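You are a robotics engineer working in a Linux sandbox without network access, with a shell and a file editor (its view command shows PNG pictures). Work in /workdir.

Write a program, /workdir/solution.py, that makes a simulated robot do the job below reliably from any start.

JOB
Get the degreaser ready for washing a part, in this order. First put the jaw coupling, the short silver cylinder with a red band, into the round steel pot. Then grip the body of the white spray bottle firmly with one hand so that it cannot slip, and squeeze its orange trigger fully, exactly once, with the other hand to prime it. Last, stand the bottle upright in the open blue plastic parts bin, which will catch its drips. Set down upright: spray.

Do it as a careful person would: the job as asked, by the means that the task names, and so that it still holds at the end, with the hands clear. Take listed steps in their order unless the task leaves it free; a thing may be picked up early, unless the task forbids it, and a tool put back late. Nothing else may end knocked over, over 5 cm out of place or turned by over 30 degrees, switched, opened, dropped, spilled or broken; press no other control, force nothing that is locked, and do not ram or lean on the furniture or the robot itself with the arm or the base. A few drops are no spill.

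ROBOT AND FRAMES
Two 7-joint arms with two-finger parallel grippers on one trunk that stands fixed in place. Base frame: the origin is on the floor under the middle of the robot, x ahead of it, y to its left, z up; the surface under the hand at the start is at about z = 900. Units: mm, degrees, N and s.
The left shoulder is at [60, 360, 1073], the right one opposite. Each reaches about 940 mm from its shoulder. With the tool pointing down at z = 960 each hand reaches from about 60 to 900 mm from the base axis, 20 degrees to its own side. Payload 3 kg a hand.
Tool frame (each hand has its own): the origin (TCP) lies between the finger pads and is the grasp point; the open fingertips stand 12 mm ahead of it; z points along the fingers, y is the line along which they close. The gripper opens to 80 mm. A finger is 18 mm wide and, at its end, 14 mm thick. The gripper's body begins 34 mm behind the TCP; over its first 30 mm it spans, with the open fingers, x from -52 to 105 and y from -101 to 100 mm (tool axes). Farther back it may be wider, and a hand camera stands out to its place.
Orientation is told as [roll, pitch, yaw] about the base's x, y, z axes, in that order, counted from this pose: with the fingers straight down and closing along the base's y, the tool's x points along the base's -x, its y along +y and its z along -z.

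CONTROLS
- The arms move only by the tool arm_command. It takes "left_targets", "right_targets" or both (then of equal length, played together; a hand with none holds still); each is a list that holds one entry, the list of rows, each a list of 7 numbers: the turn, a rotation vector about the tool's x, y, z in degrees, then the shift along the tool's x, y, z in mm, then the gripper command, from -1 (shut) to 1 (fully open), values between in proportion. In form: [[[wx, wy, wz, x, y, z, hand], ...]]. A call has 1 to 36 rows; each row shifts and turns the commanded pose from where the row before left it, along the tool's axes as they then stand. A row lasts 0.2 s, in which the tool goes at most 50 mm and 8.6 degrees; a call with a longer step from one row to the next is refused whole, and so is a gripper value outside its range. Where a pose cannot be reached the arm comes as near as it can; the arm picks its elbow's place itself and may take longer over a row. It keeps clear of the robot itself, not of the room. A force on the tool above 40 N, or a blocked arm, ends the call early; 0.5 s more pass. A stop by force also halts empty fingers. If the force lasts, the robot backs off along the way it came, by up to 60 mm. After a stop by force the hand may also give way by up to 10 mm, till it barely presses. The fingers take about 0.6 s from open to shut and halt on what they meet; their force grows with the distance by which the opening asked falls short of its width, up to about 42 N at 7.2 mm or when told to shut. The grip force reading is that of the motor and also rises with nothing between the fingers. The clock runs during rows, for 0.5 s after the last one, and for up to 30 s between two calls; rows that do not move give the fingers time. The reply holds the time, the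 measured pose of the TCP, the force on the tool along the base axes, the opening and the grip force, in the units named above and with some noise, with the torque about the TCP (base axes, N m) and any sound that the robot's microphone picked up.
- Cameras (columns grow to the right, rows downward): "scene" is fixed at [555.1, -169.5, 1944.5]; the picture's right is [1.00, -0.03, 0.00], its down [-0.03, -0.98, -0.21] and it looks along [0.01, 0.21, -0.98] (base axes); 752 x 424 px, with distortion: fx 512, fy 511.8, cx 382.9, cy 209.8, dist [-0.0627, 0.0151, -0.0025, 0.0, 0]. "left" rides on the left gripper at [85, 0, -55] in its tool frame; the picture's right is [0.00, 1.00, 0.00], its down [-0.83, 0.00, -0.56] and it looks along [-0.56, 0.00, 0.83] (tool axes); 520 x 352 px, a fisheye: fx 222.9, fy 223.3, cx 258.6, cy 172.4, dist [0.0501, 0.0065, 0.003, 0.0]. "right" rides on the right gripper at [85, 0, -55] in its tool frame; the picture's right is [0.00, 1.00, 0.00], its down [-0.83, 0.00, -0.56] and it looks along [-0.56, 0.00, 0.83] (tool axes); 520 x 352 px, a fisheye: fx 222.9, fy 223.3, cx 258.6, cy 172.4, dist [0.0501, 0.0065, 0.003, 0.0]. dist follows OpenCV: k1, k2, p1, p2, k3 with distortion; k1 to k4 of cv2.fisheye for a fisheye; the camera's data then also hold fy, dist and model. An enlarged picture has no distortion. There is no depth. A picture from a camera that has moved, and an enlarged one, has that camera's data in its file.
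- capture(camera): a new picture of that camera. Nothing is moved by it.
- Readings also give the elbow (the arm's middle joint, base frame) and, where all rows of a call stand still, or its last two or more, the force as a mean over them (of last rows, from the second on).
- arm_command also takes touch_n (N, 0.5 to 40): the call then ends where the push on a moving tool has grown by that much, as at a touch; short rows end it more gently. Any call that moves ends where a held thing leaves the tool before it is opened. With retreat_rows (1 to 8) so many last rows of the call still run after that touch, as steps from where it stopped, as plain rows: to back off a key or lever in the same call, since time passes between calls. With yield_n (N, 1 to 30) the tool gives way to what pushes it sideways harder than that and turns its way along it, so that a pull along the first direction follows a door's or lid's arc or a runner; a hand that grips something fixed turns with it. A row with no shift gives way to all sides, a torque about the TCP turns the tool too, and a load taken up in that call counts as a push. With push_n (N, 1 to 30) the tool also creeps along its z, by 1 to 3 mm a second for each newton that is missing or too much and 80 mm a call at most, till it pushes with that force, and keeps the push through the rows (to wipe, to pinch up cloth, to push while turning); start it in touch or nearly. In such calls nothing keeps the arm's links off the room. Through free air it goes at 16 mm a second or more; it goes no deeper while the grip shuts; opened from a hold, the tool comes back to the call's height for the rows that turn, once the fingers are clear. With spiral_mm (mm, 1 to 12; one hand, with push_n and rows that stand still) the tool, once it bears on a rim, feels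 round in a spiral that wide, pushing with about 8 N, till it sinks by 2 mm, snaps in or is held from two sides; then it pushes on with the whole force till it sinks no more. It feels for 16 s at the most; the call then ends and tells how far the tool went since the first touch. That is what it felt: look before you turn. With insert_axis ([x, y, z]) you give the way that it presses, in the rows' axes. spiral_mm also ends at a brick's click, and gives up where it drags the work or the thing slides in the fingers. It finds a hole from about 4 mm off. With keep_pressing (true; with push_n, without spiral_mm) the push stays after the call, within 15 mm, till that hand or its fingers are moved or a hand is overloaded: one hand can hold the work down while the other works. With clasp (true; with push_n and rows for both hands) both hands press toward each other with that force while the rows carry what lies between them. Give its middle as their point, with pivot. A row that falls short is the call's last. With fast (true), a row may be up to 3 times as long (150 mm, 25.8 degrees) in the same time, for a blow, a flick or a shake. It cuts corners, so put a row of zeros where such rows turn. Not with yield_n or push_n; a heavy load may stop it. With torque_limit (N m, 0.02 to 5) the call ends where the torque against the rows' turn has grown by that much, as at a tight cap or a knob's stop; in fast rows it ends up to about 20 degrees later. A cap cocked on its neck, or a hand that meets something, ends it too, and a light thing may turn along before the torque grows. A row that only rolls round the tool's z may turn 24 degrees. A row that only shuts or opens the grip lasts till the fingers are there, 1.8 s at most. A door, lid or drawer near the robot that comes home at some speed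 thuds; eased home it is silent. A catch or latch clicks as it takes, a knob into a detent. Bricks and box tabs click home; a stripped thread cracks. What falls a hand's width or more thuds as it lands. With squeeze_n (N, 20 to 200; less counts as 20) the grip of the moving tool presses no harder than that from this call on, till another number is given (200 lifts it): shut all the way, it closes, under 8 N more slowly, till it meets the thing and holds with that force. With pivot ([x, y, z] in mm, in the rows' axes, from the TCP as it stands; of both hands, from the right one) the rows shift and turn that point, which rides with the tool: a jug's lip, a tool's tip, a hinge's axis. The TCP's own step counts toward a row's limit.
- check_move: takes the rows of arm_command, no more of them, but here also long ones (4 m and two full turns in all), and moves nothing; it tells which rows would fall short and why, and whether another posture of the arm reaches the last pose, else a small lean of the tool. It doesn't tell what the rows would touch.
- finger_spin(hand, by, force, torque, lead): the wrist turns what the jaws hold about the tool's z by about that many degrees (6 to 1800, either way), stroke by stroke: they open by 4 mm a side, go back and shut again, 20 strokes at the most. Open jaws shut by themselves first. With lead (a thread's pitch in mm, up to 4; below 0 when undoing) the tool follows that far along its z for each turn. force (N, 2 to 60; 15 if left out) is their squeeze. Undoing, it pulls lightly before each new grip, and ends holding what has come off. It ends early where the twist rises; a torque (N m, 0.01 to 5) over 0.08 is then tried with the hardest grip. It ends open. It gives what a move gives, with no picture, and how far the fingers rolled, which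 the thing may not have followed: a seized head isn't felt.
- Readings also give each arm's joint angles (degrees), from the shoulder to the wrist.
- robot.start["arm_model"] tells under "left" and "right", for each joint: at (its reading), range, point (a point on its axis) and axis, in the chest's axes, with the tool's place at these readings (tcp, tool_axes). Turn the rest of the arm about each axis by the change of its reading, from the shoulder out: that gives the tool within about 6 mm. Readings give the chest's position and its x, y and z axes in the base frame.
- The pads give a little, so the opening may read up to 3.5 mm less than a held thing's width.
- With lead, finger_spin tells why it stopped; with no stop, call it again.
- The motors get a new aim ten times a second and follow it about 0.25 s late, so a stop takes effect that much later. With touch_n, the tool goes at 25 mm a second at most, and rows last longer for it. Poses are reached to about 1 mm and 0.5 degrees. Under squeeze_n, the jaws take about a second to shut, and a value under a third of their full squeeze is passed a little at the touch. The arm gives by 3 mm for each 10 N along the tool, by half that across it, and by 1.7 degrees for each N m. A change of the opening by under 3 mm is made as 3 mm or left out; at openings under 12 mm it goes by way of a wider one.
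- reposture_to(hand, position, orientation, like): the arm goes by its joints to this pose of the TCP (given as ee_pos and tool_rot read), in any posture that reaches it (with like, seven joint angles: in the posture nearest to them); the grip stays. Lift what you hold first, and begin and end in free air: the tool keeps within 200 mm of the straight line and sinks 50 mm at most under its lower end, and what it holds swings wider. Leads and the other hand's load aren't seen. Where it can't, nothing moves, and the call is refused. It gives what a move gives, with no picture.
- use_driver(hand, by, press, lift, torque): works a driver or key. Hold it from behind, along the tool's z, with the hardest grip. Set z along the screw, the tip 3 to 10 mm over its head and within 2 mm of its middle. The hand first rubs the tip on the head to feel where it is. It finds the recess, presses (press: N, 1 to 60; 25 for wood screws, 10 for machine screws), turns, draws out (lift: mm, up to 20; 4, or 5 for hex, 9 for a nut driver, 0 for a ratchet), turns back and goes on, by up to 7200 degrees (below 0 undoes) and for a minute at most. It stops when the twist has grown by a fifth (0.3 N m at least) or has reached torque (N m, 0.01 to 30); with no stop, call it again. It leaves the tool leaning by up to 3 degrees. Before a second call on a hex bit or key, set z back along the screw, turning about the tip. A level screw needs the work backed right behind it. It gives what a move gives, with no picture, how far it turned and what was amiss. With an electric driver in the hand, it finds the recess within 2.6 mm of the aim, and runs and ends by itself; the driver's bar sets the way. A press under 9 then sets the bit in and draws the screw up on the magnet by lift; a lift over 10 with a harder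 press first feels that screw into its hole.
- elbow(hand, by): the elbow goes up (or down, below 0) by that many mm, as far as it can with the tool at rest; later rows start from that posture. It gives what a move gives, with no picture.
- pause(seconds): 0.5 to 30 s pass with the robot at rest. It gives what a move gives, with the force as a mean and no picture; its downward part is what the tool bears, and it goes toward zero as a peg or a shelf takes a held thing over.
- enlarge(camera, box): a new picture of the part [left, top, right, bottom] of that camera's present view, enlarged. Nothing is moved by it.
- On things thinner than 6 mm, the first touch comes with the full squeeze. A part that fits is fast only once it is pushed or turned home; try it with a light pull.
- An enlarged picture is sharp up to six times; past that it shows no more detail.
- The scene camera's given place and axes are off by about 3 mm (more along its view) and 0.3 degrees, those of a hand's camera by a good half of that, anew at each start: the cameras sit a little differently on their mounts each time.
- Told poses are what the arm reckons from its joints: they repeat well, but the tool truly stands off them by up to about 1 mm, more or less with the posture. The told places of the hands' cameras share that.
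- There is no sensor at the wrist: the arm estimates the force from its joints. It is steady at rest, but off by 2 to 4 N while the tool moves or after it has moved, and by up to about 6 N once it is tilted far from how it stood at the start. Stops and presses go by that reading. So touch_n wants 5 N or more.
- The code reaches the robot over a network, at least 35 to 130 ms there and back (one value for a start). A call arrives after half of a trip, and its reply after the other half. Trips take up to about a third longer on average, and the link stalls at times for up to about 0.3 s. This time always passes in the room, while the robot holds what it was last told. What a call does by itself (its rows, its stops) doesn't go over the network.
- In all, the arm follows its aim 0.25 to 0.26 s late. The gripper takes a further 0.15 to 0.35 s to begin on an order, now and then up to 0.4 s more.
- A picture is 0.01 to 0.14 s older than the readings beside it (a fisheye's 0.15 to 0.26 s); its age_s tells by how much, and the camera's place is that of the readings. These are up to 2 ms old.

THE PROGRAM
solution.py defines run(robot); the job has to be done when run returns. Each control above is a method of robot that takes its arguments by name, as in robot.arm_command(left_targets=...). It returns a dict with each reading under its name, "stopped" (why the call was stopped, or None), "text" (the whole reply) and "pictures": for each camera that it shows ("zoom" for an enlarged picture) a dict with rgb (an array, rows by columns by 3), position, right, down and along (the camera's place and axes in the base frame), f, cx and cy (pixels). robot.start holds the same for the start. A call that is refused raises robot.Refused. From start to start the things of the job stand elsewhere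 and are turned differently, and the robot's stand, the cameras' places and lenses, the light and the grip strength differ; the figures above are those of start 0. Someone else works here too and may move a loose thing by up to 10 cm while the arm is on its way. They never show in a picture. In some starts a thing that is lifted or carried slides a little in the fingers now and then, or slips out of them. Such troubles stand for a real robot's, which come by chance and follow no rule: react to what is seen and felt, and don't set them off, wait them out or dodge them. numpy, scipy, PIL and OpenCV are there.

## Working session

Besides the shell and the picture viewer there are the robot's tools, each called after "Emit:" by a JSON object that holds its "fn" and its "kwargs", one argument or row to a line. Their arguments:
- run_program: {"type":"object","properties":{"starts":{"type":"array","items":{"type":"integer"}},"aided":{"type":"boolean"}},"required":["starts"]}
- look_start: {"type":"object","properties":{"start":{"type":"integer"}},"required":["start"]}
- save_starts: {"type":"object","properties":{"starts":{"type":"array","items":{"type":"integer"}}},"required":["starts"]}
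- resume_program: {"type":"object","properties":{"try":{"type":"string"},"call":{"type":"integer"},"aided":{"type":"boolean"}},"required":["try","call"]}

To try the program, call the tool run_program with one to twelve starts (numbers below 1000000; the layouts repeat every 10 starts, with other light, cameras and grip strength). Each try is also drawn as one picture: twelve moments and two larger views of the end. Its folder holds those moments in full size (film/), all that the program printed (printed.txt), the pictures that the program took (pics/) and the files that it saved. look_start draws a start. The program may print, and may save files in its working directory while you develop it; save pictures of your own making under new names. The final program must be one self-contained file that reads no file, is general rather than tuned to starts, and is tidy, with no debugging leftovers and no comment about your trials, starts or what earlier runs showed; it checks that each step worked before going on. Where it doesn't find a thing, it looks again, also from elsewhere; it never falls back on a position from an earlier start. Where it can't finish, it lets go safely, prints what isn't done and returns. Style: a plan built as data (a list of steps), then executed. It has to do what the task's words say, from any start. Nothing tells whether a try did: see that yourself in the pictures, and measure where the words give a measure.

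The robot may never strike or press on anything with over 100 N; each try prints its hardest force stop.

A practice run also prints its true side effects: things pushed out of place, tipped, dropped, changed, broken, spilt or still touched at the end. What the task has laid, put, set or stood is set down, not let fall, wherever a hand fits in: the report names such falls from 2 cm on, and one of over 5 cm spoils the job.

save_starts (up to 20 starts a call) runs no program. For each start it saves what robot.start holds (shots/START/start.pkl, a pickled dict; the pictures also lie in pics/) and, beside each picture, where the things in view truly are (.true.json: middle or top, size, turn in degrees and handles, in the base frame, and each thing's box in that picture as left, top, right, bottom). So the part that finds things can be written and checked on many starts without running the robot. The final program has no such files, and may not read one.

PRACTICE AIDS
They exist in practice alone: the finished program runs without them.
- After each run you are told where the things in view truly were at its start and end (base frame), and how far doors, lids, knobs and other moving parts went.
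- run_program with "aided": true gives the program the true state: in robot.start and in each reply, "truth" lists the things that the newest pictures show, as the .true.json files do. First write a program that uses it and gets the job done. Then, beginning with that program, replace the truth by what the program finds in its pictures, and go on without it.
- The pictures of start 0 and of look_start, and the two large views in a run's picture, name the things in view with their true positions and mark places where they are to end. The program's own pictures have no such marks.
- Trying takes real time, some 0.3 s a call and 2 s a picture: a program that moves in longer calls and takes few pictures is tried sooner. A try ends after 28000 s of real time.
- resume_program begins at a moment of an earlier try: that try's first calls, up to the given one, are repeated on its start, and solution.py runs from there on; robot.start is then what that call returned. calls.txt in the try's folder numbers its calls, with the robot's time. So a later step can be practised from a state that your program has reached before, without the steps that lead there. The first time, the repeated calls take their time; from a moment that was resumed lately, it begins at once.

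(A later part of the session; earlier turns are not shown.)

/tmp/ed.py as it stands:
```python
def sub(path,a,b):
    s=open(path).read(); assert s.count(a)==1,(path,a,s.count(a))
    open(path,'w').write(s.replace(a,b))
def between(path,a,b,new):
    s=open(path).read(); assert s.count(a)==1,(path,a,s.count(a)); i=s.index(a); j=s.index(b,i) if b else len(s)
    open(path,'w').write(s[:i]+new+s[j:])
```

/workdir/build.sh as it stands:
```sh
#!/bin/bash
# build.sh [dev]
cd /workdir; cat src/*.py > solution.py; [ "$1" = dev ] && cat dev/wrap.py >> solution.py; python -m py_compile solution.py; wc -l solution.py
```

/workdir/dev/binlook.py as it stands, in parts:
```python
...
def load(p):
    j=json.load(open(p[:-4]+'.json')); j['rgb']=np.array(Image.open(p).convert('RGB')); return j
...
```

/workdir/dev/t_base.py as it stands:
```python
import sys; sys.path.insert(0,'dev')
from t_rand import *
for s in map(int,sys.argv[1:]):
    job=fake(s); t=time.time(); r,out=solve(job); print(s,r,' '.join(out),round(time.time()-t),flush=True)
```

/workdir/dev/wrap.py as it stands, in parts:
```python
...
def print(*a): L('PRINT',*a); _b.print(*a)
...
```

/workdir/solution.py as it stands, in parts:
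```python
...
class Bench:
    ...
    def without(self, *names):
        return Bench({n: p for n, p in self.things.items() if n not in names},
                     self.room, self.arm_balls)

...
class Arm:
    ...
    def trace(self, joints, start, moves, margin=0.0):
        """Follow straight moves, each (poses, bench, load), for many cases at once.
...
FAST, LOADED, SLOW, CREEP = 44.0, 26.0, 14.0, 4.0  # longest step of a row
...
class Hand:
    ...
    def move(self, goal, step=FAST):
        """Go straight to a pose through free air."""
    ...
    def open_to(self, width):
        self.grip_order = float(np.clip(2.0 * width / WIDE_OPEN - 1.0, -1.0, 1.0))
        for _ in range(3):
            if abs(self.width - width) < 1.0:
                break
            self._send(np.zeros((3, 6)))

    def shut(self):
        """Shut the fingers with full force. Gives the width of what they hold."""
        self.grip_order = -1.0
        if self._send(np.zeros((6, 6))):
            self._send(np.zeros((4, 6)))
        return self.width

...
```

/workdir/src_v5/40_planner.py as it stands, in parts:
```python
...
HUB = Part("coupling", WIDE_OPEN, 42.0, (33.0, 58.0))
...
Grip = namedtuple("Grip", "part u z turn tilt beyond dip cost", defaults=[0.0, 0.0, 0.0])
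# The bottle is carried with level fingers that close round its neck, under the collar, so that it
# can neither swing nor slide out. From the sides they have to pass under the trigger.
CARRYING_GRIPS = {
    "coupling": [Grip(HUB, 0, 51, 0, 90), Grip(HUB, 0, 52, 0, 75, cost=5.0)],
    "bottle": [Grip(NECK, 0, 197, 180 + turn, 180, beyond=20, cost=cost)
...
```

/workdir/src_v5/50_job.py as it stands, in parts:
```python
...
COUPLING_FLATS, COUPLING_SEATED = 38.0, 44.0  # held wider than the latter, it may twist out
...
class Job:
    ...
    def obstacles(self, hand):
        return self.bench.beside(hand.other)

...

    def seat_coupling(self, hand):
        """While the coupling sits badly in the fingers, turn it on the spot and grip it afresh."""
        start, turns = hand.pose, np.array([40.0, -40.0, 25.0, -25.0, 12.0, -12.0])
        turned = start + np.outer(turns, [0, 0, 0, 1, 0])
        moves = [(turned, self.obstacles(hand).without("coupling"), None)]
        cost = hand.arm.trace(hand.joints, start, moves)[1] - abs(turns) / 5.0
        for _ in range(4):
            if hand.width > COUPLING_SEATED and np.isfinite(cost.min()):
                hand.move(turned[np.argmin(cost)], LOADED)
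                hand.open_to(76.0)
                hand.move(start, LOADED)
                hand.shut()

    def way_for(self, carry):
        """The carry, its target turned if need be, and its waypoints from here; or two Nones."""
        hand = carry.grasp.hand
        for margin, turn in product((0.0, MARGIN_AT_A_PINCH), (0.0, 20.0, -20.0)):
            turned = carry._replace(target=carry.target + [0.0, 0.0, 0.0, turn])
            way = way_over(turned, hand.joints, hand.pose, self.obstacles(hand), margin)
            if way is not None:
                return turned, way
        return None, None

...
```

```bash
cd /workdir; head -12 dev/t_plan.py; python3 - <<'E'
import sys; sys.path.insert(0,'/tmp')
from ed import *
sub('src/40_planner.py','''# The bottle is carried with level fingers that close round its neck, under the collar, so that it
''','''# The coupling is gripped as low as lets it come down near the pot's floor, the pot being too narrow
# for more than the fingertips.
# The bottle is carried with level fingers that close round its neck, under the collar, so that it
''')
sub('src/40_planner.py','''    "coupling": [Grip(HUB, 0, 51, 0, 90), Grip(HUB, 0, 52, 0, 75, cost=5.0)],''',
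'''    "coupling": [Grip(HUB, 0, 43, 0, 90), Grip(HUB, 0, 45, 0, 75, cost=5.0),
                 Grip(HUB, 0, 51, 0, 90, cost=20.0)],''')
between('src/50_job.py','    def seat_coupling(self, hand):','    def way_for(self, carry):','''    def seat_coupling(self, hand):
        """While the coupling sits badly in the fingers, grip it afresh from another side."""
        start, turns = hand.pose, np.array([40.0, -40.0, 25.0, -25.0, 12.0, -12.0])
        turned = start + np.outer(turns, [0, 0, 0, 1, 0])
        moves = [(turned, self.obstacles(hand).without("coupling"), None)]
        for pose in turned[np.isfinite(hand.arm.trace(hand.joints, start, moves)[1])]:
            if hand.width > COUPLING_SEATED:
                hand.open_to(76.0)
                hand.move(pose, LOADED)
                hand.shut()
        hand.move(start, SLOW)

''')
E
./build.sh; awk 'length>100' solution.py; timeout 560 python3 dev/t_base.py 0 1 2 3 4 5 6 7 8 9
```

```text
import sys; sys.path.insert(0,'dev')
from util import *
g=load(); globals().update(g)
class R: pass
def fake(i):
    d,T=shot(i); r=R(); r.start=d; job=Job(r)
    job.bench=Bench.mapped(T,[View(p) for p in d['pictures'].values()])
    # the start pictures are partly hidden by the arms: use true clutter instead
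    th=[]
    for c in ['scene','left','right']: th+=json.load(open(f'/workdir/shots/{i}/pics/000_{c}.true.json'))['things']
    grid=plane_grid(BENCH_X,BENCH_Y,TABLE_Z,5.0); cl=np.zeros(grid.shape[:2],np.uint8)
    for t in th:
1531 solution.py
0 OK rc> l104 P l88> 23
1 OK rc> r-27 P l27> 31
2 OK lc> P r-27> 3
3 OK rc> r-88 l27 P l27> 51
4 OK rc> r-27 P l88> 30
5 OK rc> P r-27 l-27> 19
6 OK rc> l-88 P r27> 28
7 OK l-27 rc> P l27> 26
8 OK lc> P r-27 l-27> 15
9 OK rc> r60 P r27> 24
```

```bash
cd /workdir; ./build.sh dev; echo 'del PLAN[1:]' >> solution.py
```

```text
1611 solution.py
```

Emit:
{"fn": "run_program", "kwargs": {
  "starts": [53,65,107,141,28,38,6,35,59,78,130,126],
  "aided": true
}}

```text
start 53: the program ran to its end; ended at 164 s after 102 calls; force stops 0; side effects: none; picture: runs/051_start53/film.png
truly, at the start (base frame, mm): jaw coupling middle [756.0, -225.0, 928.0], turned -11.0 degrees; oil pot middle [569.0, 132.0, 940.0], turned -155.0 degrees; degreaser spray middle [799.0, 96.0, 1035.0], turned -8.0 degrees; degreaser spray trigger middle [762.0, 101.0, 1125.0], turned to -0.0 degrees (shut 0.0, open 20.0); blue parts bin top [908.0, 296.0, 904.0], turned 2.0 degrees; housing blank middle [400.0, 220.0, 915.0], turned -93.0 degrees; housing blank middle [400.0, -20.0, 915.0], turned -79.0 degrees; sponge middle [420.0, -220.0, 916.0]; housing blank middle [400.0, 100.0, 915.0], turned -86.0 degrees; belt pulley middle [650.0, -234.0, 915.0], turned -93.0 degrees
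truly, at the end (base frame, mm): jaw coupling middle [569.0, 134.0, 934.0], turned 75.0 degrees; oil pot middle [570.0, 132.0, 940.0], turned -155.0 degrees; degreaser spray middle [799.0, 96.0, 1035.0], turned -8.0 degrees; degreaser spray trigger middle [762.0, 101.0, 1125.0], turned to -0.0 degrees (shut 0.0, open 20.0); blue parts bin top [908.0, 296.0, 904.0], turned 2.0 degrees; bow shackle middle [400.0, -506.0, 910.0], turned -93.0 degrees; housing blank middle [400.0, 220.0, 915.0], turned -93.0 degrees; bow shackle middle [520.0, -506.0, 910.0], turned -86.0 degrees; sponge middle [420.0, -220.0, 916.0]
truly, parts that move: degreaser spray trigger turns from 0 (shut) to 20 (open) degrees: -0 at the start, -0 to -0 on the way, -0 at the end; main bench screw drawer slides from 0 (shut) to 400 (open) mm: 0 at the start, 0 to 0 on the way, 0 at the end
Setback: the right hand was stopped in row 6 (right hand): the held thing left the tool; the commanded pose is now the measured one
Setback: the coupling is no longer where it was
Done: put the jaw coupling into the pot

start 65: the program ran to its end; ended at 193 s after 115 calls; force stops 0; side effects: none; picture: runs/051_start65/film.png
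truly, at the start (base frame, mm): jaw coupling middle [633.0, -123.0, 928.0], turned -78.0 degrees; oil pot middle [642.0, 31.0, 940.0], turned 53.0 degrees; degreaser spray middle [758.0, -119.0, 1035.0], turned -178.0 degrees; degreaser spray trigger middle [795.0, -118.0, 1125.0], turned to -0.0 degrees (shut 0.0, open 20.0); blue parts bin top [812.0, 240.0, 904.0], turned -160.0 degrees; sponge middle [420.0, -220.0, 916.0]; belt pulley middle [650.0, -406.0, 915.0], turned -93.0 degrees; housing blank middle [400.0, 220.0, 915.0], turned -93.0 degrees; blue parts bin middle [812.0, 240.0, 945.0], turned -160.0 degrees; housing blank middle [400.0, 100.0, 915.0], turned -86.0 degrees; bow shackle middle [520.0, -506.0, 910.0], turned -86.0 degrees; bow shackle middle [400.0, -506.0, 910.0], turned -93.0 degrees; housing blank middle [400.0, -20.0, 915.0], turned -79.0 degrees; hand file middle [800.0, -500.0, 911.0], turned -93.0 degrees
truly, at the end (base frame, mm): jaw coupling middle [640.0, 31.0, 934.0], turned -106.0 degrees; oil pot middle [643.0, 32.0, 940.0], turned 54.0 degrees; degreaser spray middle [758.0, -119.0, 1035.0], turned -178.0 degrees; degreaser spray trigger middle [795.0, -118.0, 1125.0], turned to -0.0 degrees (shut 0.0, open 20.0); blue parts bin top [812.0, 240.0, 904.0], turned -160.0 degrees; bow shackle middle [400.0, -506.0, 910.0], turned -93.0 degrees; housing blank middle [400.0, 220.0, 915.0], turned -93.0 degrees; bow shackle middle [520.0, -506.0, 910.0], turned -86.0 degrees; sponge middle [420.0, -220.0, 916.0]
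truly, parts that move: degreaser spray trigger turns from 0 (shut) to 20 (open) degrees: -0 at the start, -0 to -0 on the way, -0 at the end; main bench screw drawer slides from 0 (shut) to 400 (open) mm: 0 at the start, 0 to 0 on the way, 0 at the end
Setback: the right hand was stopped in row 6 (right hand): the held thing left the tool; the commanded pose is now the measured one
Setback: the right hand was stopped in row 4 (right hand): the held thing left the tool; the commanded pose is now the measured one
Done: put the jaw coupling into the pot

start 107: the program ran to its end; ended at 242 s after 128 calls; force stops 0; side effects: none; picture: runs/051_start107/film.png
truly, at the start (base frame, mm): jaw coupling middle [749.0, -318.0, 928.0], turned -164.0 degrees; oil pot middle [695.0, -194.0, 940.0], turned -6.0 degrees; degreaser spray middle [574.0, -213.0, 1035.0], turned 121.0 degrees; degreaser spray trigger middle [593.0, -245.0, 1125.0], turned to -0.0 degrees (shut 0.0, open 20.0); blue parts bin top [718.0, 249.0, 904.0], turned 144.0 degrees; bow shackle middle [520.0, -506.0, 910.0], turned -86.0 degrees; bow shackle middle [400.0, -506.0, 910.0], turned -93.0 degrees; belt pulley middle [650.0, -472.0, 915.0], turned -93.0 degrees; housing blank middle [400.0, 100.0, 915.0], turned -86.0 degrees; housing blank middle [400.0, -20.0, 915.0], turned -79.0 degrees; sponge middle [420.0, -220.0, 916.0]; blue parts bin middle [718.0, 249.0, 945.0], turned 144.0 degrees; housing blank middle [400.0, 220.0, 915.0], turned -93.0 degrees; sanding block middle [620.0, -700.0, 915.0], turned 0.0 degrees; hand file middle [800.0, -500.0, 911.0], turned -93.0 degrees
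truly, at the end (base frame, mm): jaw coupling middle [693.0, -187.0, 934.0], turned -165.0 degrees; oil pot middle [695.0, -194.0, 940.0], turned -6.0 degrees; degreaser spray middle [526.0, 70.0, 1035.0], turned 85.0 degrees; degreaser spray trigger middle [523.0, 33.0, 1125.0], turned to -0.0 degrees (shut 0.0, open 20.0); blue parts bin top [718.0, 249.0, 904.0], turned 144.0 degrees; bow shackle middle [400.0, -506.0, 910.0], turned -93.0 degrees; housing blank middle [400.0, 220.0, 915.0], turned -93.0 degrees; bow shackle middle [520.0, -506.0, 910.0], turned -86.0 degrees; sponge middle [420.0, -220.0, 916.0]
truly, parts that move: degreaser spray trigger turns from 0 (shut) to 20 (open) degrees: -0 at the start, -0 to -0 on the way, -0 at the end; main bench screw drawer slides from 0 (shut) to 400 (open) mm: 0 at the start, 0 to 0 on the way, 0 at the end; main bench gauge drawer slides from 0 (shut) to 400 (open) mm: 0 at the start, 0 to 0 on the way, 0 at the end
Setback: the right hand was stopped in row 8 (right hand): the held thing left the tool; the commanded pose is now the measured one
Done: put the jaw coupling into the pot

start 141: the program ran to its end; ended at 129 s after 81 calls; force stops 0; side effects: none; picture: runs/051_start141/film.png
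truly, at the start (base frame, mm): jaw coupling middle [690.0, -462.0, 928.0], turned 85.0 degrees; oil pot middle [616.0, -112.0, 940.0], turned -19.0 degrees; degreaser spray middle [796.0, -220.0, 1035.0], turned 179.0 degrees; degreaser spray trigger middle [833.0, -221.0, 1125.0], turned to -0.0 degrees (shut 0.0, open 20.0); blue parts bin top [626.0, 244.0, 904.0], turned 126.0 degrees; blue parts bin middle [626.0, 244.0, 945.0], turned 126.0 degrees; sponge middle [370.0, -270.0, 916.0]; belt pulley middle [600.0, -456.0, 915.0], turned -93.0 degrees; housing blank middle [350.0, 170.0, 915.0], turned -93.0 degrees; bow shackle middle [470.0, -556.0, 910.0], turned -86.0 degrees
truly, at the end (base frame, mm): jaw coupling middle [527.0, -110.0, 934.0], turned 105.0 degrees; oil pot middle [529.0, -107.0, 940.0], turned -18.0 degrees; degreaser spray middle [796.0, -220.0, 1035.0], turned 179.0 degrees; degreaser spray trigger middle [833.0, -221.0, 1125.0], turned to -0.0 degrees (shut 0.0, open 20.0); blue parts bin top [626.0, 244.0, 904.0], turned 126.0 degrees; bow shackle middle [350.0, -556.0, 910.0], turned -93.0 degrees; sponge middle [370.0, -270.0, 916.0]; bow shackle middle [470.0, -556.0, 910.0], turned -86.0 degrees
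truly, parts that move: degreaser spray trigger turns from 0 (shut) to 20 (open) degrees: -0 at the start, -0 to -0 on the way, -0 at the end
Setback: the right hand was stopped in row 16 (right hand): the held thing left the tool; the commanded pose is now the measured one
Done: put the jaw coupling into the pot

start 28: the program ran to its end; ended at 256 s after 151 calls; force stops 0; side effects: none; picture: runs/051_start28/film.png
truly, at the start (base frame, mm): jaw coupling middle [649.0, 133.0, 928.0], turned -96.0 degrees; oil pot middle [611.0, 271.0, 940.0], turned -123.0 degrees; degreaser spray middle [756.0, 94.0, 1035.0], turned -146.0 degrees; degreaser spray trigger middle [787.0, 115.0, 1125.0], turned to -0.0 degrees (shut 0.0, open 20.0); blue parts bin top [874.0, 326.0, 904.0], turned -112.0 degrees; sponge middle [470.0, -170.0, 916.0]; housing blank middle [450.0, 30.0, 915.0], turned -79.0 degrees; housing blank middle [450.0, 270.0, 915.0], turned -93.0 degrees; belt pulley middle [700.0, -166.0, 915.0], turned -93.0 degrees; housing blank middle [450.0, 150.0, 915.0], turned -86.0 degrees
truly, at the end (base frame, mm): jaw coupling middle [611.0, 271.0, 934.0], turned -120.0 degrees; oil pot middle [611.0, 272.0, 940.0], turned -123.0 degrees; degreaser spray middle [756.0, 94.0, 1035.0], turned -146.0 degrees; degreaser spray trigger middle [787.0, 115.0, 1125.0], turned to -0.0 degrees (shut 0.0, open 20.0); blue parts bin top [874.0, 326.0, 904.0], turned -112.0 degrees; bow shackle middle [450.0, -456.0, 910.0], turned -93.0 degrees; housing blank middle [450.0, 270.0, 915.0], turned -93.0 degrees
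truly, parts that move: degreaser spray trigger turns from 0 (shut) to 20 (open) degrees: -0 at the start, -0 to -0 on the way, -0 at the end; main bench screw drawer slides from 0 (shut) to 400 (open) mm: 0 at the start, 0 to 0 on the way, 0 at the end; main bench nut drawer slides from 0 (shut) to 400 (open) mm: 0 at the start, 0 to 0 on the way, 0 at the end
Setback: the coupling is no longer where it was
Setback: the left hand was stopped in row 4 (left hand): the held thing left the tool; the commanded pose is now the measured one
Setback: the left hand was stopped in row 10 (left hand): the held thing left the tool; the commanded pose is now the measured one
Done: put the jaw coupling into the pot

start 38: the program ran to its end; ended at 81 s after 51 calls; force stops 0; side effects: none; picture: runs/051_start38/film.png
truly, at the start (base frame, mm): jaw coupling middle [649.0, 133.0, 928.0], turned -96.0 degrees; oil pot middle [611.0, 271.0, 940.0], turned -123.0 degrees; degreaser spray middle [756.0, 94.0, 1035.0], turned -146.0 degrees; degreaser spray trigger middle [787.0, 115.0, 1125.0], turned to -0.0 degrees (shut 0.0, open 20.0); blue parts bin top [874.0, 326.0, 904.0], turned -112.0 degrees; housing blank middle [450.0, 270.0, 915.0], turned -93.0 degrees; housing blank middle [450.0, 30.0, 915.0], turned -79.0 degrees; sponge middle [470.0, -170.0, 916.0]; housing blank middle [450.0, 150.0, 915.0], turned -86.0 degrees
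truly, at the end (base frame, mm): jaw coupling middle [607.0, 272.0, 934.0], turned -120.0 degrees; oil pot middle [611.0, 271.0, 940.0], turned -123.0 degrees; degreaser spray middle [756.0, 94.0, 1035.0], turned -146.0 degrees; degreaser spray trigger middle [787.0, 115.0, 1125.0], turned to -0.0 degrees (shut 0.0, open 20.0); blue parts bin top [874.0, 326.0, 904.0], turned -112.0 degrees; bow shackle middle [450.0, -456.0, 910.0], turned -93.0 degrees; housing blank middle [450.0, 270.0, 915.0], turned -93.0 degrees
truly, parts that move: degreaser spray trigger turns from 0 (shut) to 20 (open) degrees: -0 at the start, -0 to -0 on the way, -0 at the end; main bench screw drawer slides from 0 (shut) to 400 (open) mm: 0 at the start, 0 to 0 on the way, 0 at the end
Done: put the jaw coupling into the pot

start 6: the program ran to its end; ended at 80 s after 49 calls; force stops 0; side effects: none; picture: runs/051_start6/film.png
truly, at the start (base frame, mm): jaw coupling middle [773.0, -247.0, 928.0], turned -154.0 degrees; oil pot middle [523.0, -22.0, 940.0], turned 19.0 degrees; degreaser spray middle [721.0, 122.0, 1035.0], turned -177.0 degrees; degreaser spray trigger middle [758.0, 124.0, 1125.0], turned to -0.0 degrees (shut 0.0, open 20.0); blue parts bin top [502.0, 312.0, 904.0], turned -168.0 degrees; blue parts bin middle [502.0, 312.0, 945.0], turned -168.0 degrees; sponge middle [370.0, -220.0, 916.0]; housing blank middle [350.0, -20.0, 915.0], turned -79.0 degrees; housing blank middle [350.0, 220.0, 915.0], turned -93.0 degrees; belt pulley middle [600.0, -261.0, 915.0], turned -93.0 degrees; housing blank middle [350.0, 100.0, 915.0], turned -86.0 degrees
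truly, at the end (base frame, mm): jaw coupling middle [522.0, -23.0, 934.0], turned -135.0 degrees; oil pot middle [523.0, -22.0, 940.0], turned 19.0 degrees; degreaser spray middle [721.0, 122.0, 1035.0], turned -177.0 degrees; degreaser spray trigger middle [758.0, 124.0, 1125.0], turned to -0.0 degrees (shut 0.0, open 20.0); blue parts bin top [502.0, 312.0, 904.0], turned -168.0 degrees; bow shackle middle [350.0, -506.0, 910.0], turned -93.0 degrees; bow shackle middle [470.0, -506.0, 910.0], turned -86.0 degrees; housing blank middle [350.0, 220.0, 915.0], turned -93.0 degrees; sponge middle [370.0, -220.0, 916.0]; blue parts bin middle [502.0, 312.0, 945.0], turned -168.0 degrees
truly, parts that move: degreaser spray trigger turns from 0 (shut) to 20 (open) degrees: -0 at the start, -0 to -0 on the way, -0 at the end
Done: put the jaw coupling into the pot

start 35: the program ran to its end; ended at 78 s after 49 calls; force stops 0; side effects: none; picture: runs/051_start35/film.png
truly, at the start (base frame, mm): jaw coupling middle [633.0, -123.0, 928.0], turned -78.0 degrees; oil pot middle [642.0, 31.0, 940.0], turned 53.0 degrees; degreaser spray middle [758.0, -119.0, 1035.0], turned -178.0 degrees; degreaser spray trigger middle [795.0, -118.0, 1125.0], turned to -0.0 degrees (shut 0.0, open 20.0); blue parts bin top [812.0, 240.0, 904.0], turned -160.0 degrees; sponge middle [420.0, -220.0, 916.0]; blue parts bin middle [812.0, 240.0, 945.0], turned -160.0 degrees; housing blank middle [400.0, 220.0, 915.0], turned -93.0 degrees; housing blank middle [400.0, 100.0, 915.0], turned -86.0 degrees; housing blank middle [400.0, -20.0, 915.0], turned -79.0 degrees; bow shackle middle [400.0, -506.0, 910.0], turned -93.0 degrees; belt pulley middle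 [650.0, -406.0, 915.0], turned -93.0 degrees; bow shackle middle [520.0, -506.0, 910.0], turned -86.0 degrees
truly, at the end (base frame, mm): jaw coupling middle [651.0, 36.0, 934.0], turned -46.0 degrees; oil pot middle [644.0, 32.0, 940.0], turned 52.0 degrees; degreaser spray middle [758.0, -119.0, 1035.0], turned -178.0 degrees; degreaser spray trigger middle [795.0, -118.0, 1125.0], turned to -0.0 degrees (shut 0.0, open 20.0); blue parts bin top [812.0, 240.0, 904.0], turned -160.0 degrees; bow shackle middle [400.0, -506.0, 910.0], turned -93.0 degrees; housing blank middle [400.0, 220.0, 915.0], turned -93.0 degrees; bow shackle middle [520.0, -506.0, 910.0], turned -86.0 degrees; sponge middle [420.0, -220.0, 916.0]
truly, parts that move: degreaser spray trigger turns from 0 (shut) to 20 (open) degrees: -0 at the start, -0 to -0 on the way, -0 at the end; main bench screw drawer slides from 0 (shut) to 400 (open) mm: 0 at the start, 0 to 0 on the way, 0 at the end
Done: put the jaw coupling into the pot

start 59: the program ran to its end; ended at 99 s after 55 calls; force stops 0; side effects: none; picture: runs/051_start59/film.png
truly, at the start (base frame, mm): jaw coupling middle [770.0, -253.0, 928.0], turned -48.0 degrees; oil pot middle [469.0, 163.0, 940.0], turned 77.0 degrees; degreaser spray middle [706.0, -118.0, 1035.0], turned -170.0 degrees; degreaser spray trigger middle [743.0, -111.0, 1125.0], turned to -0.0 degrees (shut 0.0, open 20.0); blue parts bin top [675.0, 209.0, 904.0], turned -15.0 degrees; blue parts bin middle [675.0, 209.0, 945.0], turned -15.0 degrees; belt pulley middle [600.0, -253.0, 915.0], turned -93.0 degrees; sponge middle [370.0, -270.0, 916.0]; housing blank middle [350.0, -70.0, 915.0], turned -79.0 degrees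; housing blank middle [350.0, 170.0, 915.0], turned -93.0 degrees; housing blank middle [350.0, 50.0, 915.0], turned -86.0 degrees
truly, at the end (base frame, mm): jaw coupling middle [469.0, 164.0, 934.0], turned -60.0 degrees; oil pot middle [468.0, 162.0, 940.0], turned 78.0 degrees; degreaser spray middle [706.0, -118.0, 1035.0], turned -170.0 degrees; degreaser spray trigger middle [743.0, -111.0, 1125.0], turned to -0.0 degrees (shut 0.0, open 20.0); blue parts bin top [675.0, 209.0, 904.0], turned -15.0 degrees; bow shackle middle [350.0, -556.0, 910.0], turned -93.0 degrees; sponge middle [370.0, -270.0, 916.0]; bow shackle middle [470.0, -556.0, 910.0], turned -86.0 degrees
truly, parts that move: degreaser spray trigger turns from 0 (shut) to 20 (open) degrees: -0 at the start, -0 to -0 on the way, -0 at the end
Done: put the jaw coupling into the pot

start 78: the program ran to its end; ended at 110 s after 67 calls; force stops 0; side effects: none; picture: runs/051_start78/film.png
truly, at the start (base frame, mm): jaw coupling middle [649.0, 133.0, 928.0], turned -96.0 degrees; oil pot middle [611.0, 271.0, 940.0], turned -123.0 degrees; degreaser spray middle [756.0, 94.0, 1035.0], turned -146.0 degrees; degreaser spray trigger middle [787.0, 115.0, 1125.0], turned to -0.0 degrees (shut 0.0, open 20.0); blue parts bin top [874.0, 326.0, 904.0], turned -112.0 degrees; belt pulley middle [700.0, -166.0, 915.0], turned -93.0 degrees; sponge middle [470.0, -170.0, 916.0]; housing blank middle [450.0, 270.0, 915.0], turned -93.0 degrees; housing blank middle [450.0, 30.0, 915.0], turned -79.0 degrees; housing blank middle [450.0, 150.0, 915.0], turned -86.0 degrees; bow shackle middle [570.0, -456.0, 910.0], turned -86.0 degrees
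truly, at the end (base frame, mm): jaw coupling middle [610.0, 275.0, 934.0], turned -105.0 degrees; oil pot middle [611.0, 273.0, 940.0], turned -124.0 degrees; degreaser spray middle [756.0, 94.0, 1035.0], turned -146.0 degrees; degreaser spray trigger middle [787.0, 115.0, 1125.0], turned to -0.0 degrees (shut 0.0, open 20.0); blue parts bin top [874.0, 326.0, 904.0], turned -112.0 degrees; bow shackle middle [450.0, -456.0, 910.0], turned -93.0 degrees; housing blank middle [450.0, 270.0, 915.0], turned -93.0 degrees
truly, parts that move: degreaser spray trigger turns from 0 (shut) to 20 (open) degrees: -0 at the start, -0 to -0 on the way, -0 at the end; main bench screw drawer slides from 0 (shut) to 400 (open) mm: 0 at the start, 0 to 0 on the way, 0 at the end
Setback: the coupling is no longer where it was
Done: put the jaw coupling into the pot

start 130: the program ran to its end; ended at 75 s after 47 calls; force stops 0; side effects: none; picture: runs/051_start130/film.png
truly, at the start (base frame, mm): jaw coupling middle [775.0, -229.0, 928.0], turned 113.0 degrees; oil pot middle [574.0, 49.0, 940.0], turned -29.0 degrees; degreaser spray middle [752.0, 116.0, 1035.0], turned 1.0 degrees; degreaser spray trigger middle [715.0, 115.0, 1125.0], turned to -0.0 degrees (shut 0.0, open 20.0); blue parts bin top [635.0, 256.0, 904.0], turned -98.0 degrees; blue parts bin middle [635.0, 256.0, 945.0], turned -98.0 degrees; housing blank middle [400.0, 220.0, 915.0], turned -93.0 degrees; sponge middle [420.0, -220.0, 916.0]; belt pulley middle [591.0, -320.0, 915.0], turned -93.0 degrees; housing blank middle [400.0, 100.0, 915.0], turned -86.0 degrees; housing blank middle [400.0, -20.0, 915.0], turned -79.0 degrees
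truly, at the end (base frame, mm): jaw coupling middle [571.0, 43.0, 934.0], turned 135.0 degrees; oil pot middle [573.0, 45.0, 940.0], turned -28.0 degrees; degreaser spray middle [752.0, 116.0, 1035.0], turned 1.0 degrees; degreaser spray trigger middle [715.0, 115.0, 1125.0], turned to -0.0 degrees (shut 0.0, open 20.0); blue parts bin top [635.0, 256.0, 904.0], turned -98.0 degrees; bow shackle middle [400.0, -506.0, 910.0], turned -93.0 degrees; housing blank middle [400.0, 220.0, 915.0], turned -93.0 degrees; bow shackle middle [520.0, -506.0, 910.0], turned -86.0 degrees; sponge middle [420.0, -220.0, 916.0]
truly, parts that move: degreaser spray trigger turns from 0 (shut) to 20 (open) degrees: -0 at the start, -0 to -0 on the way, -0 at the end; main bench screw drawer slides from 0 (shut) to 400 (open) mm: 0 at the start, 0 to 0 on the way, 0 at the end
Done: put the jaw coupling into the pot

start 126: the program ran to its end; ended at 196 s after 101 calls; force stops 0; side effects: none; picture: runs/051_start126/film.png
truly, at the start (base frame, mm): jaw coupling middle [773.0, -247.0, 928.0], turned -154.0 degrees; oil pot middle [523.0, -22.0, 940.0], turned 19.0 degrees; degreaser spray middle [721.0, 122.0, 1035.0], turned -177.0 degrees; degreaser spray trigger middle [758.0, 124.0, 1125.0], turned to -0.0 degrees (shut 0.0, open 20.0); blue parts bin top [502.0, 312.0, 904.0], turned -168.0 degrees; blue parts bin middle [502.0, 312.0, 945.0], turned -168.0 degrees; sponge middle [370.0, -220.0, 916.0]; housing blank middle [350.0, -20.0, 915.0], turned -79.0 degrees; belt pulley middle [600.0, -261.0, 915.0], turned -93.0 degrees; housing blank middle [350.0, 100.0, 915.0], turned -86.0 degrees; housing blank middle [350.0, 220.0, 915.0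], turned -93.0 degrees
truly, at the end (base frame, mm): jaw coupling middle [526.0, -17.0, 934.0], turned -135.0 degrees; oil pot middle [523.0, -22.0, 940.0], turned 19.0 degrees; degreaser spray middle [721.0, 122.0, 1035.0], turned -177.0 degrees; degreaser spray trigger middle [758.0, 124.0, 1125.0], turned to -0.0 degrees (shut 0.0, open 20.0); blue parts bin top [502.0, 312.0, 904.0], turned -168.0 degrees; bow shackle middle [350.0, -506.0, 910.0], turned -93.0 degrees; bow shackle middle [470.0, -506.0, 910.0], turned -86.0 degrees; housing blank middle [350.0, 220.0, 915.0], turned -93.0 degrees; sponge middle [370.0, -220.0, 916.0]; blue parts bin middle [502.0, 312.0, 945.0], turned -168.0 degrees
truly, parts that move: degreaser spray trigger turns from 0 (shut) to 20 (open) degrees: -0 at the start, -0 to -0 on the way, -0 at the end
Setback: the right hand was stopped in row 6 (right hand): the held thing left the tool; the commanded pose is now the measured one
Done: put the jaw coupling into the pot
```

```bash
cd /workdir; ./build.sh; python3 dev/slips.py 051; for s in 53 65 107 141 28 126; do echo == $s; grep -E "CARRY|inhand|shut|STOP|heard|changes|False" runs/051_start$s/log.txt | cut -c1-125; done; echo; grep -E "pot" runs/051_start141/log.txt | cut -c1-170
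```

```text
1531 solution.py
051_start107 neck153/180>Non[w16.0] coup0/90>pot[w38.2 OUT@66 t0] coup0/90>pot[w37.8 slid21]
051_start126 coup0/90>pot[w50.5 OUT@49 t0] coup0/90>pot[w38.0 slid3]
051_start130 coup0/90>pot[w38.1]
051_start141 coup0/90>pot[w38.3 OUT@108 t0] coup0/90>pot[w38.2]
051_start28 coup0/90>pot[w50.6 OUT@111 t0] coup0/75>pot[w38.1 slid4 OUT@84 t0] coup0/75>pot[w38.1]
051_start35 coup0/90>pot[w38.2]
051_start38 coup0/75>pot[w38.1]
051_start53 coup0/90>pot[w38.1 OUT@41 t0] coup0/75>pot[w38.1]
051_start59 coup0/75>pot[w38.0]
051_start6 coup0/90>pot[w37.9]
051_start65 coup0/90>pot[w52.2 OUT@44 t0] coup0/90>pot[w53.4 slid16 OUT@112 t0] coup0/90>pot[w38.0]
051_start78 coup0/90>pot[w38.1]
== 53
[ 13    11] CARRY coupling right coupling turn 0 tilt 90 over 150 [751.0, -226.0, 900.0, 15.0] -> [565.0, 131.0, 906.0, 60.0]
[ 24    38]   inhand [2.0, -0.0, -19.0, 0.0] z 947.3 w 38.1
[ 24    38] shut right 38.1 35.9
[ 25    41] STOP stopped in row 6 (right hand): the held thing left the tool; the commanded pose is now the measured one
[ 25    41]   inhand [2.0, -0.0, -60.0, 0.0] z 988.1 w 0.0
[ 32    47] changes False [('coupling', 'err [-1.6, -0.6, 0.0, 0.0] tilt 0'), ('pot', 'err [-3.9, -1.1, 0.0, 0.0] tilt 0'), (
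[ 43    59] CARRY coupling right coupling turn 0 tilt 90 over 150 [752.0, -226.0, 900.0, 15.0] -> [566.0, 130.0, 906.0, 60.0]
[ 51    80] track right coupling False [757.0, -226.0, 900.0, 0.0] err [-55.4, -5.5, 0.0, 0.0] tilt 0 tcp z 990.3
[ 56    83] changes True [('coupling', 'err [-1.7, 0.2, 0.0, 0.0] tilt 0'), ('pot', 'err [-3.5, -1.6, 0.0, 0.0] tilt 0'), ('b
[ 66    94] CARRY coupling right coupling turn 0 tilt 75 over 150 [806.0, -220.0, 900.0, 30.0] -> [566.0, 130.0, 906.0, 75.0]
[ 77   122]   inhand [-0.0, -0.0, -20.0, 0.0] z 947.9 w 38.1
[ 77   122] shut right 38.1 36.1
== 65
[ 10    10] CARRY coupling right coupling turn 0 tilt 90 over 150 [629.0, -123.0, 900.0, 45.0] -> [637.0, 32.0, 906.0, 60.0] 
[ 21    35]   inhand [1.0, 0.0, -18.0, 0.0] z 945.6 w 52.2
[ 21    35] shut right 52.2 37.2
[ 22    37] STOP stopped in row 6 (right hand): the held thing left the tool; the commanded pose is now the measured one
[ 22    37]   inhand [-1.0, 1.0, -62.0, 0.0] z 989.7 w 23.6
[ 29    44] changes False [('coupling', 'err [1.5, -0.3, 0.0, 0.0] tilt 0'), ('pot', 'err [-4.8, 0.5, 0.0, 0.0] tilt 0'), ('b
[ 39    56] CARRY coupling right coupling turn 0 tilt 90 over 150 [627.0, -124.0, 900.0, 45.0] -> [637.0, 31.0, 906.0, 60.0] 
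[ 51    84]   inhand [2.0, -0.0, -18.0, 1.0] z 945.8 w 50.5
[ 51    84] shut right 50.5 36.7
[ 54    89] shut right 53.4 37.1
[ 56    95]   inhand [1.0, -0.0, -34.0, 0.0] z 1057.5 w 52.8
[ 57    96] STOP stopped in row 4 (right hand): the held thing left the tool; the commanded pose is now the measured one
[ 57    96]   inhand [18.0, 10.0, -129.0, 0.0] z 1057.3 w 0.0
[ 64   103] changes True [('coupling', 'err [0.1, -0.3, 0.0, 0.0] tilt 0'), ('pot', 'err [-4.7, 0.3, 0.0, 0.0] tilt 0'), ('bo
[ 74   114] CARRY coupling left coupling turn 0 tilt 90 over 150 [582.0, -133.0, 900.0, -30.0] -> [637.0, 31.0, 906.0, -15.0]
[ 85   141]   inhand [3.0, -0.0, -18.0, 0.0] z 946.0 w 53.4
[ 85   141] shut left 53.4 37.3
[ 88   148] shut left 38.0 37.0
== 107
[ 12    11] CARRY bottle left neck turn 153 tilt 180 over 150 [575.0, -213.0, 900.0, -60.0] -> [525.0, 75.0, 900.0, -100.0] N
[ 30    71]   inhand [15.0, -2.0, -63.0, 0.0] z 1097.9 w 16.0
[ 30    71] shut left 16.0 40.4
[ 52   101] CARRY coupling right coupling turn 0 tilt 90 over 150 [746.0, -321.0, 900.0, -30.0] -> [698.0, -197.0, 906.0, -15
[ 63   127]   inhand [1.0, 1.0, -19.0, 0.0] z 946.9 w 53.8
[ 63   127] shut right 53.8 40.1
[ 66   135] shut right 38.2 40.3
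[ 68   143] STOP stopped in row 8 (right hand): the held thing left the tool; the commanded pose is now the measured one
[ 68   143]   inhand [-11.0, 12.0, -85.0, 0.0] z 1012.9 w 9.4
[ 75   150] changes False [('coupling', 'err [3.7, -16.0, 0.0, 0.0] tilt 0'), ('pot', 'err [3.1, -3.4, 0.0, 0.0] tilt 0'), ('
[ 85   160] CARRY coupling right coupling turn 0 tilt 90 over 150 [748.0, -306.0, 900.0, 90.0] -> [696.0, -198.0, 906.0, 105.
[ 97   189]   inhand [4.0, -0.0, -18.0, 0.0] z 946.4 w 50.7
[ 97   189] shut right 50.7 39.7
[100   196]   inhand [11.0, -1.0, -19.0, 0.0] z 947.1 w 37.8
[100   196] shut right 37.8 40.2
[102   206]   inhand [12.0, 0.0, -39.0, 0.0] z 1055.7 w 37.8
== 141
[ 13    11] CARRY coupling right coupling turn 0 tilt 90 over 150 [688.0, -463.0, 900.0, 0.0] -> [615.0, -113.0, 906.0, 30.0]
[ 24    38]   inhand [0.0, -1.0, -19.0, 0.0] z 947.0 w 38.3
[ 24    38] shut right 38.3 33.7
[ 26    46] STOP stopped in row 16 (right hand): the held thing left the tool; the commanded pose is now the measured one
[ 26    46] heard: thud
[ 26    46]   inhand [-9.0, -6.0, -127.0, 0.0] z 1054.7 w 0.0
[ 33    53] changes True [('coupling', 'err [66.6, -272.3, 0.0, 0.0] tilt 0'), ('pot', 'err [-1.3, -1.5, 0.0, 0.0] tilt 0'), 
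[ 43    64] CARRY coupling right coupling turn 0 tilt 90 over 150 [620.0, -191.0, 900.0, 0.0] -> [528.0, -107.0, 906.0, 15.0]
[ 55    92]   inhand [-1.0, -1.0, -19.0, 0.0] z 946.9 w 38.2
[ 55    92] shut right 38.2 33.9
== 28
[ 11     9] CARRY coupling left coupling turn 0 tilt 90 over 150 [650.0, 130.0, 900.0, -60.0] -> [614.0, 268.0, 906.0, -45.0]
[ 18    28] track left coupling False [651.0, 131.0, 900.0, 0.0] err [39.0, 74.0, 0.0, 0.0] tilt 0 tcp z 991.5
[ 23    32] changes True [('coupling', 'err [1.5, -1.0, 0.0, 0.0] tilt 0'), ('pot', 'err [3.1, -2.8, 0.0, 0.0] tilt 0'), ('bo
[ 34    43] CARRY coupling left coupling turn 0 tilt 90 over 150 [613.0, 54.0, 900.0, -30.0] -> [614.0, 268.0, 906.0, -15.0] 
[ 45    71]   inhand [-3.0, 0.0, -18.0, 0.0] z 945.9 w 50.6
[ 45    71] shut left 50.6 31.2
[ 48    78] shut left 51.4 32.4
[ 51    84] shut left 49.9 32.3
[ 54    90] shut left 49.9 31.8
[ 57    96] shut left 50.6 32.0
[ 60   103] STOP stopped in row 4 (left hand): the held thing left the tool; the commanded pose is now the measured one
[ 60   103] heard: thud
[ 60   103]   inhand [28.0, -0.0, -129.0, 0.0] z 1057.1 w 30.6
[ 67   110] changes True [('coupling', 'err [2.1, -2.5, 0.0, 0.0] tilt 0'), ('pot', 'err [3.0, -2.8, 0.0, 0.0] tilt 0'), ('bo
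[ 77   122] CARRY coupling left coupling turn 0 tilt 75 over 150 [638.0, 78.0, 900.0, -30.0] -> [614.0, 268.0, 906.0, -15.0] 
[ 89   150]   inhand [-3.0, 1.0, -19.0, 0.0] z 947.3 w 50.2
[ 89   150] shut left 50.2 31.8
[ 92   158]   inhand [-8.0, 1.0, -23.0, 0.0] z 950.6 w 38.1
[ 92   158] shut left 38.1 31.6
[ 94   166] STOP stopped in row 10 (left hand): the held thing left the tool; the commanded pose is now the measured one
[ 94   166]   inhand [-5.0, 2.0, -104.0, 0.0] z 1031.5 w 0.0
[101   174] changes False [('coupling', 'err [4.8, -3.5, 0.0, 0.0] tilt 0'), ('pot', 'err [2.9, -2.8, 0.0, 0.0] tilt 0'), ('b
[112   186] CARRY coupling left coupling turn 0 tilt 75 over 150 [637.0, 81.0, 900.0, -45.0] -> [613.0, 268.0, 906.0, -30.0] 
[124   216]   inhand [-1.0, 1.0, -21.0, 0.0] z 949.0 w 38.1
[124   216] shut left 38.1 32.2
== 126
[ 11    11] CARRY coupling right coupling turn 0 tilt 90 over 150 [769.0, -243.0, 900.0, 15.0] -> [520.0, -18.0, 906.0, 45.0]
[ 22    39]   inhand [1.0, -0.0, -17.0, 0.0] z 945.1 w 49.8
[ 22    39] shut right 49.8 35.8
[ 25    47] shut right 53.5 36.5
[ 28    58] shut right 53.5 35.7
[ 31    67] shut right 50.5 35.2
[ 34    75] shut right 50.5 35.8
[ 37    83] shut right 49.8 36.1
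[ 40    90] shut right 50.5 36.0
[ 42    94] STOP stopped in row 6 (right hand): the held thing left the tool; the commanded pose is now the measured one
[ 42    94]   inhand [4.0, -2.0, -66.0, 0.0] z 993.8 w 0.0
[ 49   101] changes False [('coupling', 'err [-4.2, 0.4, 0.0, 0.0] tilt 0'), ('pot', 'err [-2.7, 3.7, 0.0, 0.0] tilt 0'), ('b
[ 59   113] CARRY coupling right coupling turn 0 tilt 90 over 0 [770.0, -242.0, 900.0, 15.0] -> [520.0, -19.0, 906.0, 45.0] p
[ 71   140]   inhand [2.0, -0.0, -18.0, 0.0] z 945.9 w 50.8
[ 71   140] shut right 50.8 36.2
[ 74   148]   inhand [3.0, -0.0, -21.0, 0.0] z 949.4 w 38.0
[ 74   148] shut right 38.0 35.6

[ 13    11] survey pot [615.0, -113.0, 900.0, 0.0] err [-1.4, -0.8, 0.0, 0.0] tilt 0
[ 13    11] CARRY coupling right coupling turn 0 tilt 90 over 150 [688.0, -463.0, 900.0, 0.0] -> [615.0, -113.0, 906.0, 30.0] pot
[ 33    53] changes True [('coupling', 'err [66.6, -272.3, 0.0, 0.0] tilt 0'), ('pot', 'err [-1.3, -1.5, 0.0, 0.0] tilt 0'), ('bottle', 'err [2.5, 0.4, 0.0, 1.2] tilt 0')
[ 43    64] survey pot [528.0, -107.0, 900.0, 0.0] err [-1.3, -0.1, 0.0, 0.0] tilt 0
[ 43    64] CARRY coupling right coupling turn 0 tilt 90 over 150 [620.0, -191.0, 900.0, 0.0] -> [528.0, -107.0, 906.0, 15.0] pot
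[ 59    98] track right pot True [527.0, -108.0, 900.0, 0.0] err [-1.7, -1.0, 0.0, 0.0] tilt 0 tcp z 1056.2
[ 62   100] track right pot True [527.0, -108.0, 900.0, 0.0] err [-2.1, -1.4, 0.0, 0.0] tilt 0 tcp z 1054.7
[ 70   115] track right pot True [528.0, -108.0, 900.0, 0.0] err [-1.0, -1.3, 0.0, 0.0] tilt 0 tcp z 1077.4
[ 81   122] survey pot [528.0, -107.0, 900.0, 0.0] err [-1.5, -0.4, 0.0, 0.0] tilt 0
[ 81   122] PRINT Done: put the jaw coupling into the pot
```

```bash
cd /workdir; cat > dev/seats.py <<'E'
import sys,re,glob
for f in sorted(sum((glob.glob(f'runs/{p}*/log.txt') for p in sys.argv[1:]),[])):
    cur=None; out=[]
    for l in open(f):
        t=l[12:].strip()
        if t.startswith('CARRY coupling'): w=t.split(); cur=[f't{w[7]}']; out.append(cur)
        elif t.startswith(('CARRY','PRIME')): cur=None
        elif cur is None: continue
        elif t.startswith('shut'): cur.append(t.split()[2])
        elif t.startswith('STOP'): cur.append('OUT' if 'left the tool' in t else 'F')
    s=[' '.join(c) for c in out if len(c)>1]
    print(f.split('/')[1][:3]+':'+f.split('/')[1][9:],' | '.join(s))
E
python3 dev/seats.py 025 026 027 028 050 051 | grep -E " (4[4-9]|5[0-9])\.[0-9]"; python3 dev/seats.py 025 026 027 028 | wc -l;  python3 dev/seats.py 025 026 027 028 | grep -cE "t[0-9]+ (4[4-9]|5[0-9])"; python3 - <<'E'
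import json
for t in json.load(open('/workdir/shots/0/pics/000_scene.true.json'))['things']:
    if 'coupling' in t['name']: print(t)
E
```

```text
026:22 t75 52.0 38.0 OUT | t90 52.4 38.0 OUT | t90 38.0 OUT | t75 38.0
026:34 t90 53.3 37.8 OUT | t90 37.8
026:37 t90 53.3 37.9
026:39 t75 53.4 37.9 OUT | t75 37.9
026:52 t75 51.7 37.8
026:53 t90 37.9 OUT | t90 37.9 OUT | t90 52.9 37.9 OUT | t75 37.9
026:54 t90 53.5 38.5
026:59 t75 53.6 38.0 OUT | t75 38.0
027:26 t90 53.3 37.7 OUT | t75 37.7 OUT | t75 51.1 OUT | t90 37.7
027:52 t75 51.7 37.8
027:54 t90 53.5 38.5
027:64 t90 53.6 38.0
027:65 t90 37.8 OUT | t90 51.3 OUT | t90 37.8 OUT | t75 52.4 37.8 OUT | t75 53.4 37.8
027:67 t90 53.5 37.8
027:68 t90 52.9 53.4 39.8
027:69 t75 53.5 38.0
028:69 t75 53.5 38.0
028:72 t75 51.8 38.0
028:75 t90 52.0 53.6 52.4 38.0
028:77 t90 53.4 37.7
028:78 t90 52.8 53.4 51.5 37.8 OUT | t75 51.5 37.8
050:107 t90 49.9 49.9 49.9 49.9 F | t75 37.8
050:141 t90 38.2 OUT | t90 53.5 38.2 OUT | t75 38.2
050:22 t75 51.8 38.0
050:53 t90 50.7 50.7 50.0 OUT | t90 38.1
050:65 t90 52.4
051:107 t90 53.8 38.2 OUT | t90 50.7 37.8
051:126 t90 49.8 53.5 53.5 50.5 50.5 49.8 50.5 OUT | t90 50.8 38.0
051:28 t90 50.6 51.4 49.9 49.9 50.6 OUT | t75 50.2 38.1 OUT | t75 38.1
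051:59 t75 53.8 38.0
051:65 t90 52.2 OUT | t90 50.5 53.4 OUT | t90 53.4 38.0
40
21
{'name': 'jaw coupling', 'centre': [775.0, -229.0, 928.0], 'size': [52.0, 52.0, 56.0], 'yaw': 113.0, 'tilt': 0, 'foot_top_z': [900.0, 956.0], 'box': [480, 333, 514, 364]}
```

```bash
cd /workdir; cp src_v5/* src/; python3 - <<'E'
import sys; sys.path.insert(0,'/tmp')
from ed import *
sub('src/40_planner.py','''# The bottle is carried with level fingers that close round its neck, under the collar, so that it
''','''# The coupling is gripped by its upper hub, since the pot has room for no more than the fingertips.
# The bottle is carried with level fingers that close round its neck, under the collar, so that it
''')
sub('src/40_planner.py','[Grip(HUB, 0, 51, 0, 90), Grip(HUB, 0, 52, 0, 75, cost=5.0)]','[Grip(HUB, 0, 47, 0, 90), Grip(HUB, 0, 49, 0, 75, cost=5.0)]')
E
./build.sh; awk 'length>100' solution.py; diff solution.py solution_final_v3.py; timeout 500 python3 dev/t_base.py 0 1 2 3 4 5 6 7 8 9;  ./build.sh dev; echo 'del PLAN[1:]' >> solution.py
```

```text
1530 solution.py
896d895
< # The coupling is gripped by its upper hub, since the pot has room for no more than the fingertips.
900c899
<     "coupling": [Grip(HUB, 0, 47, 0, 90), Grip(HUB, 0, 49, 0, 75, cost=5.0)],
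---
>     "coupling": [Grip(HUB, 0, 51, 0, 90), Grip(HUB, 0, 52, 0, 75, cost=5.0)],
0 OK rc> l104 P l88> 22
1 OK rc> r-27 P l27> 29
2 OK lc> P r-27> 3
3 OK rc> r-88 l27 P l27> 51
4 OK rc> r-27 P l88> 31
5 OK rc> P r-27 l-27> 19
6 OK rc> l-88 P r27> 28
7 OK l-27 rc> P l27> 25
8 OK lc> P r-27 l-27> 15
9 OK rc> r60 P r27> 24
1610 solution.py
```

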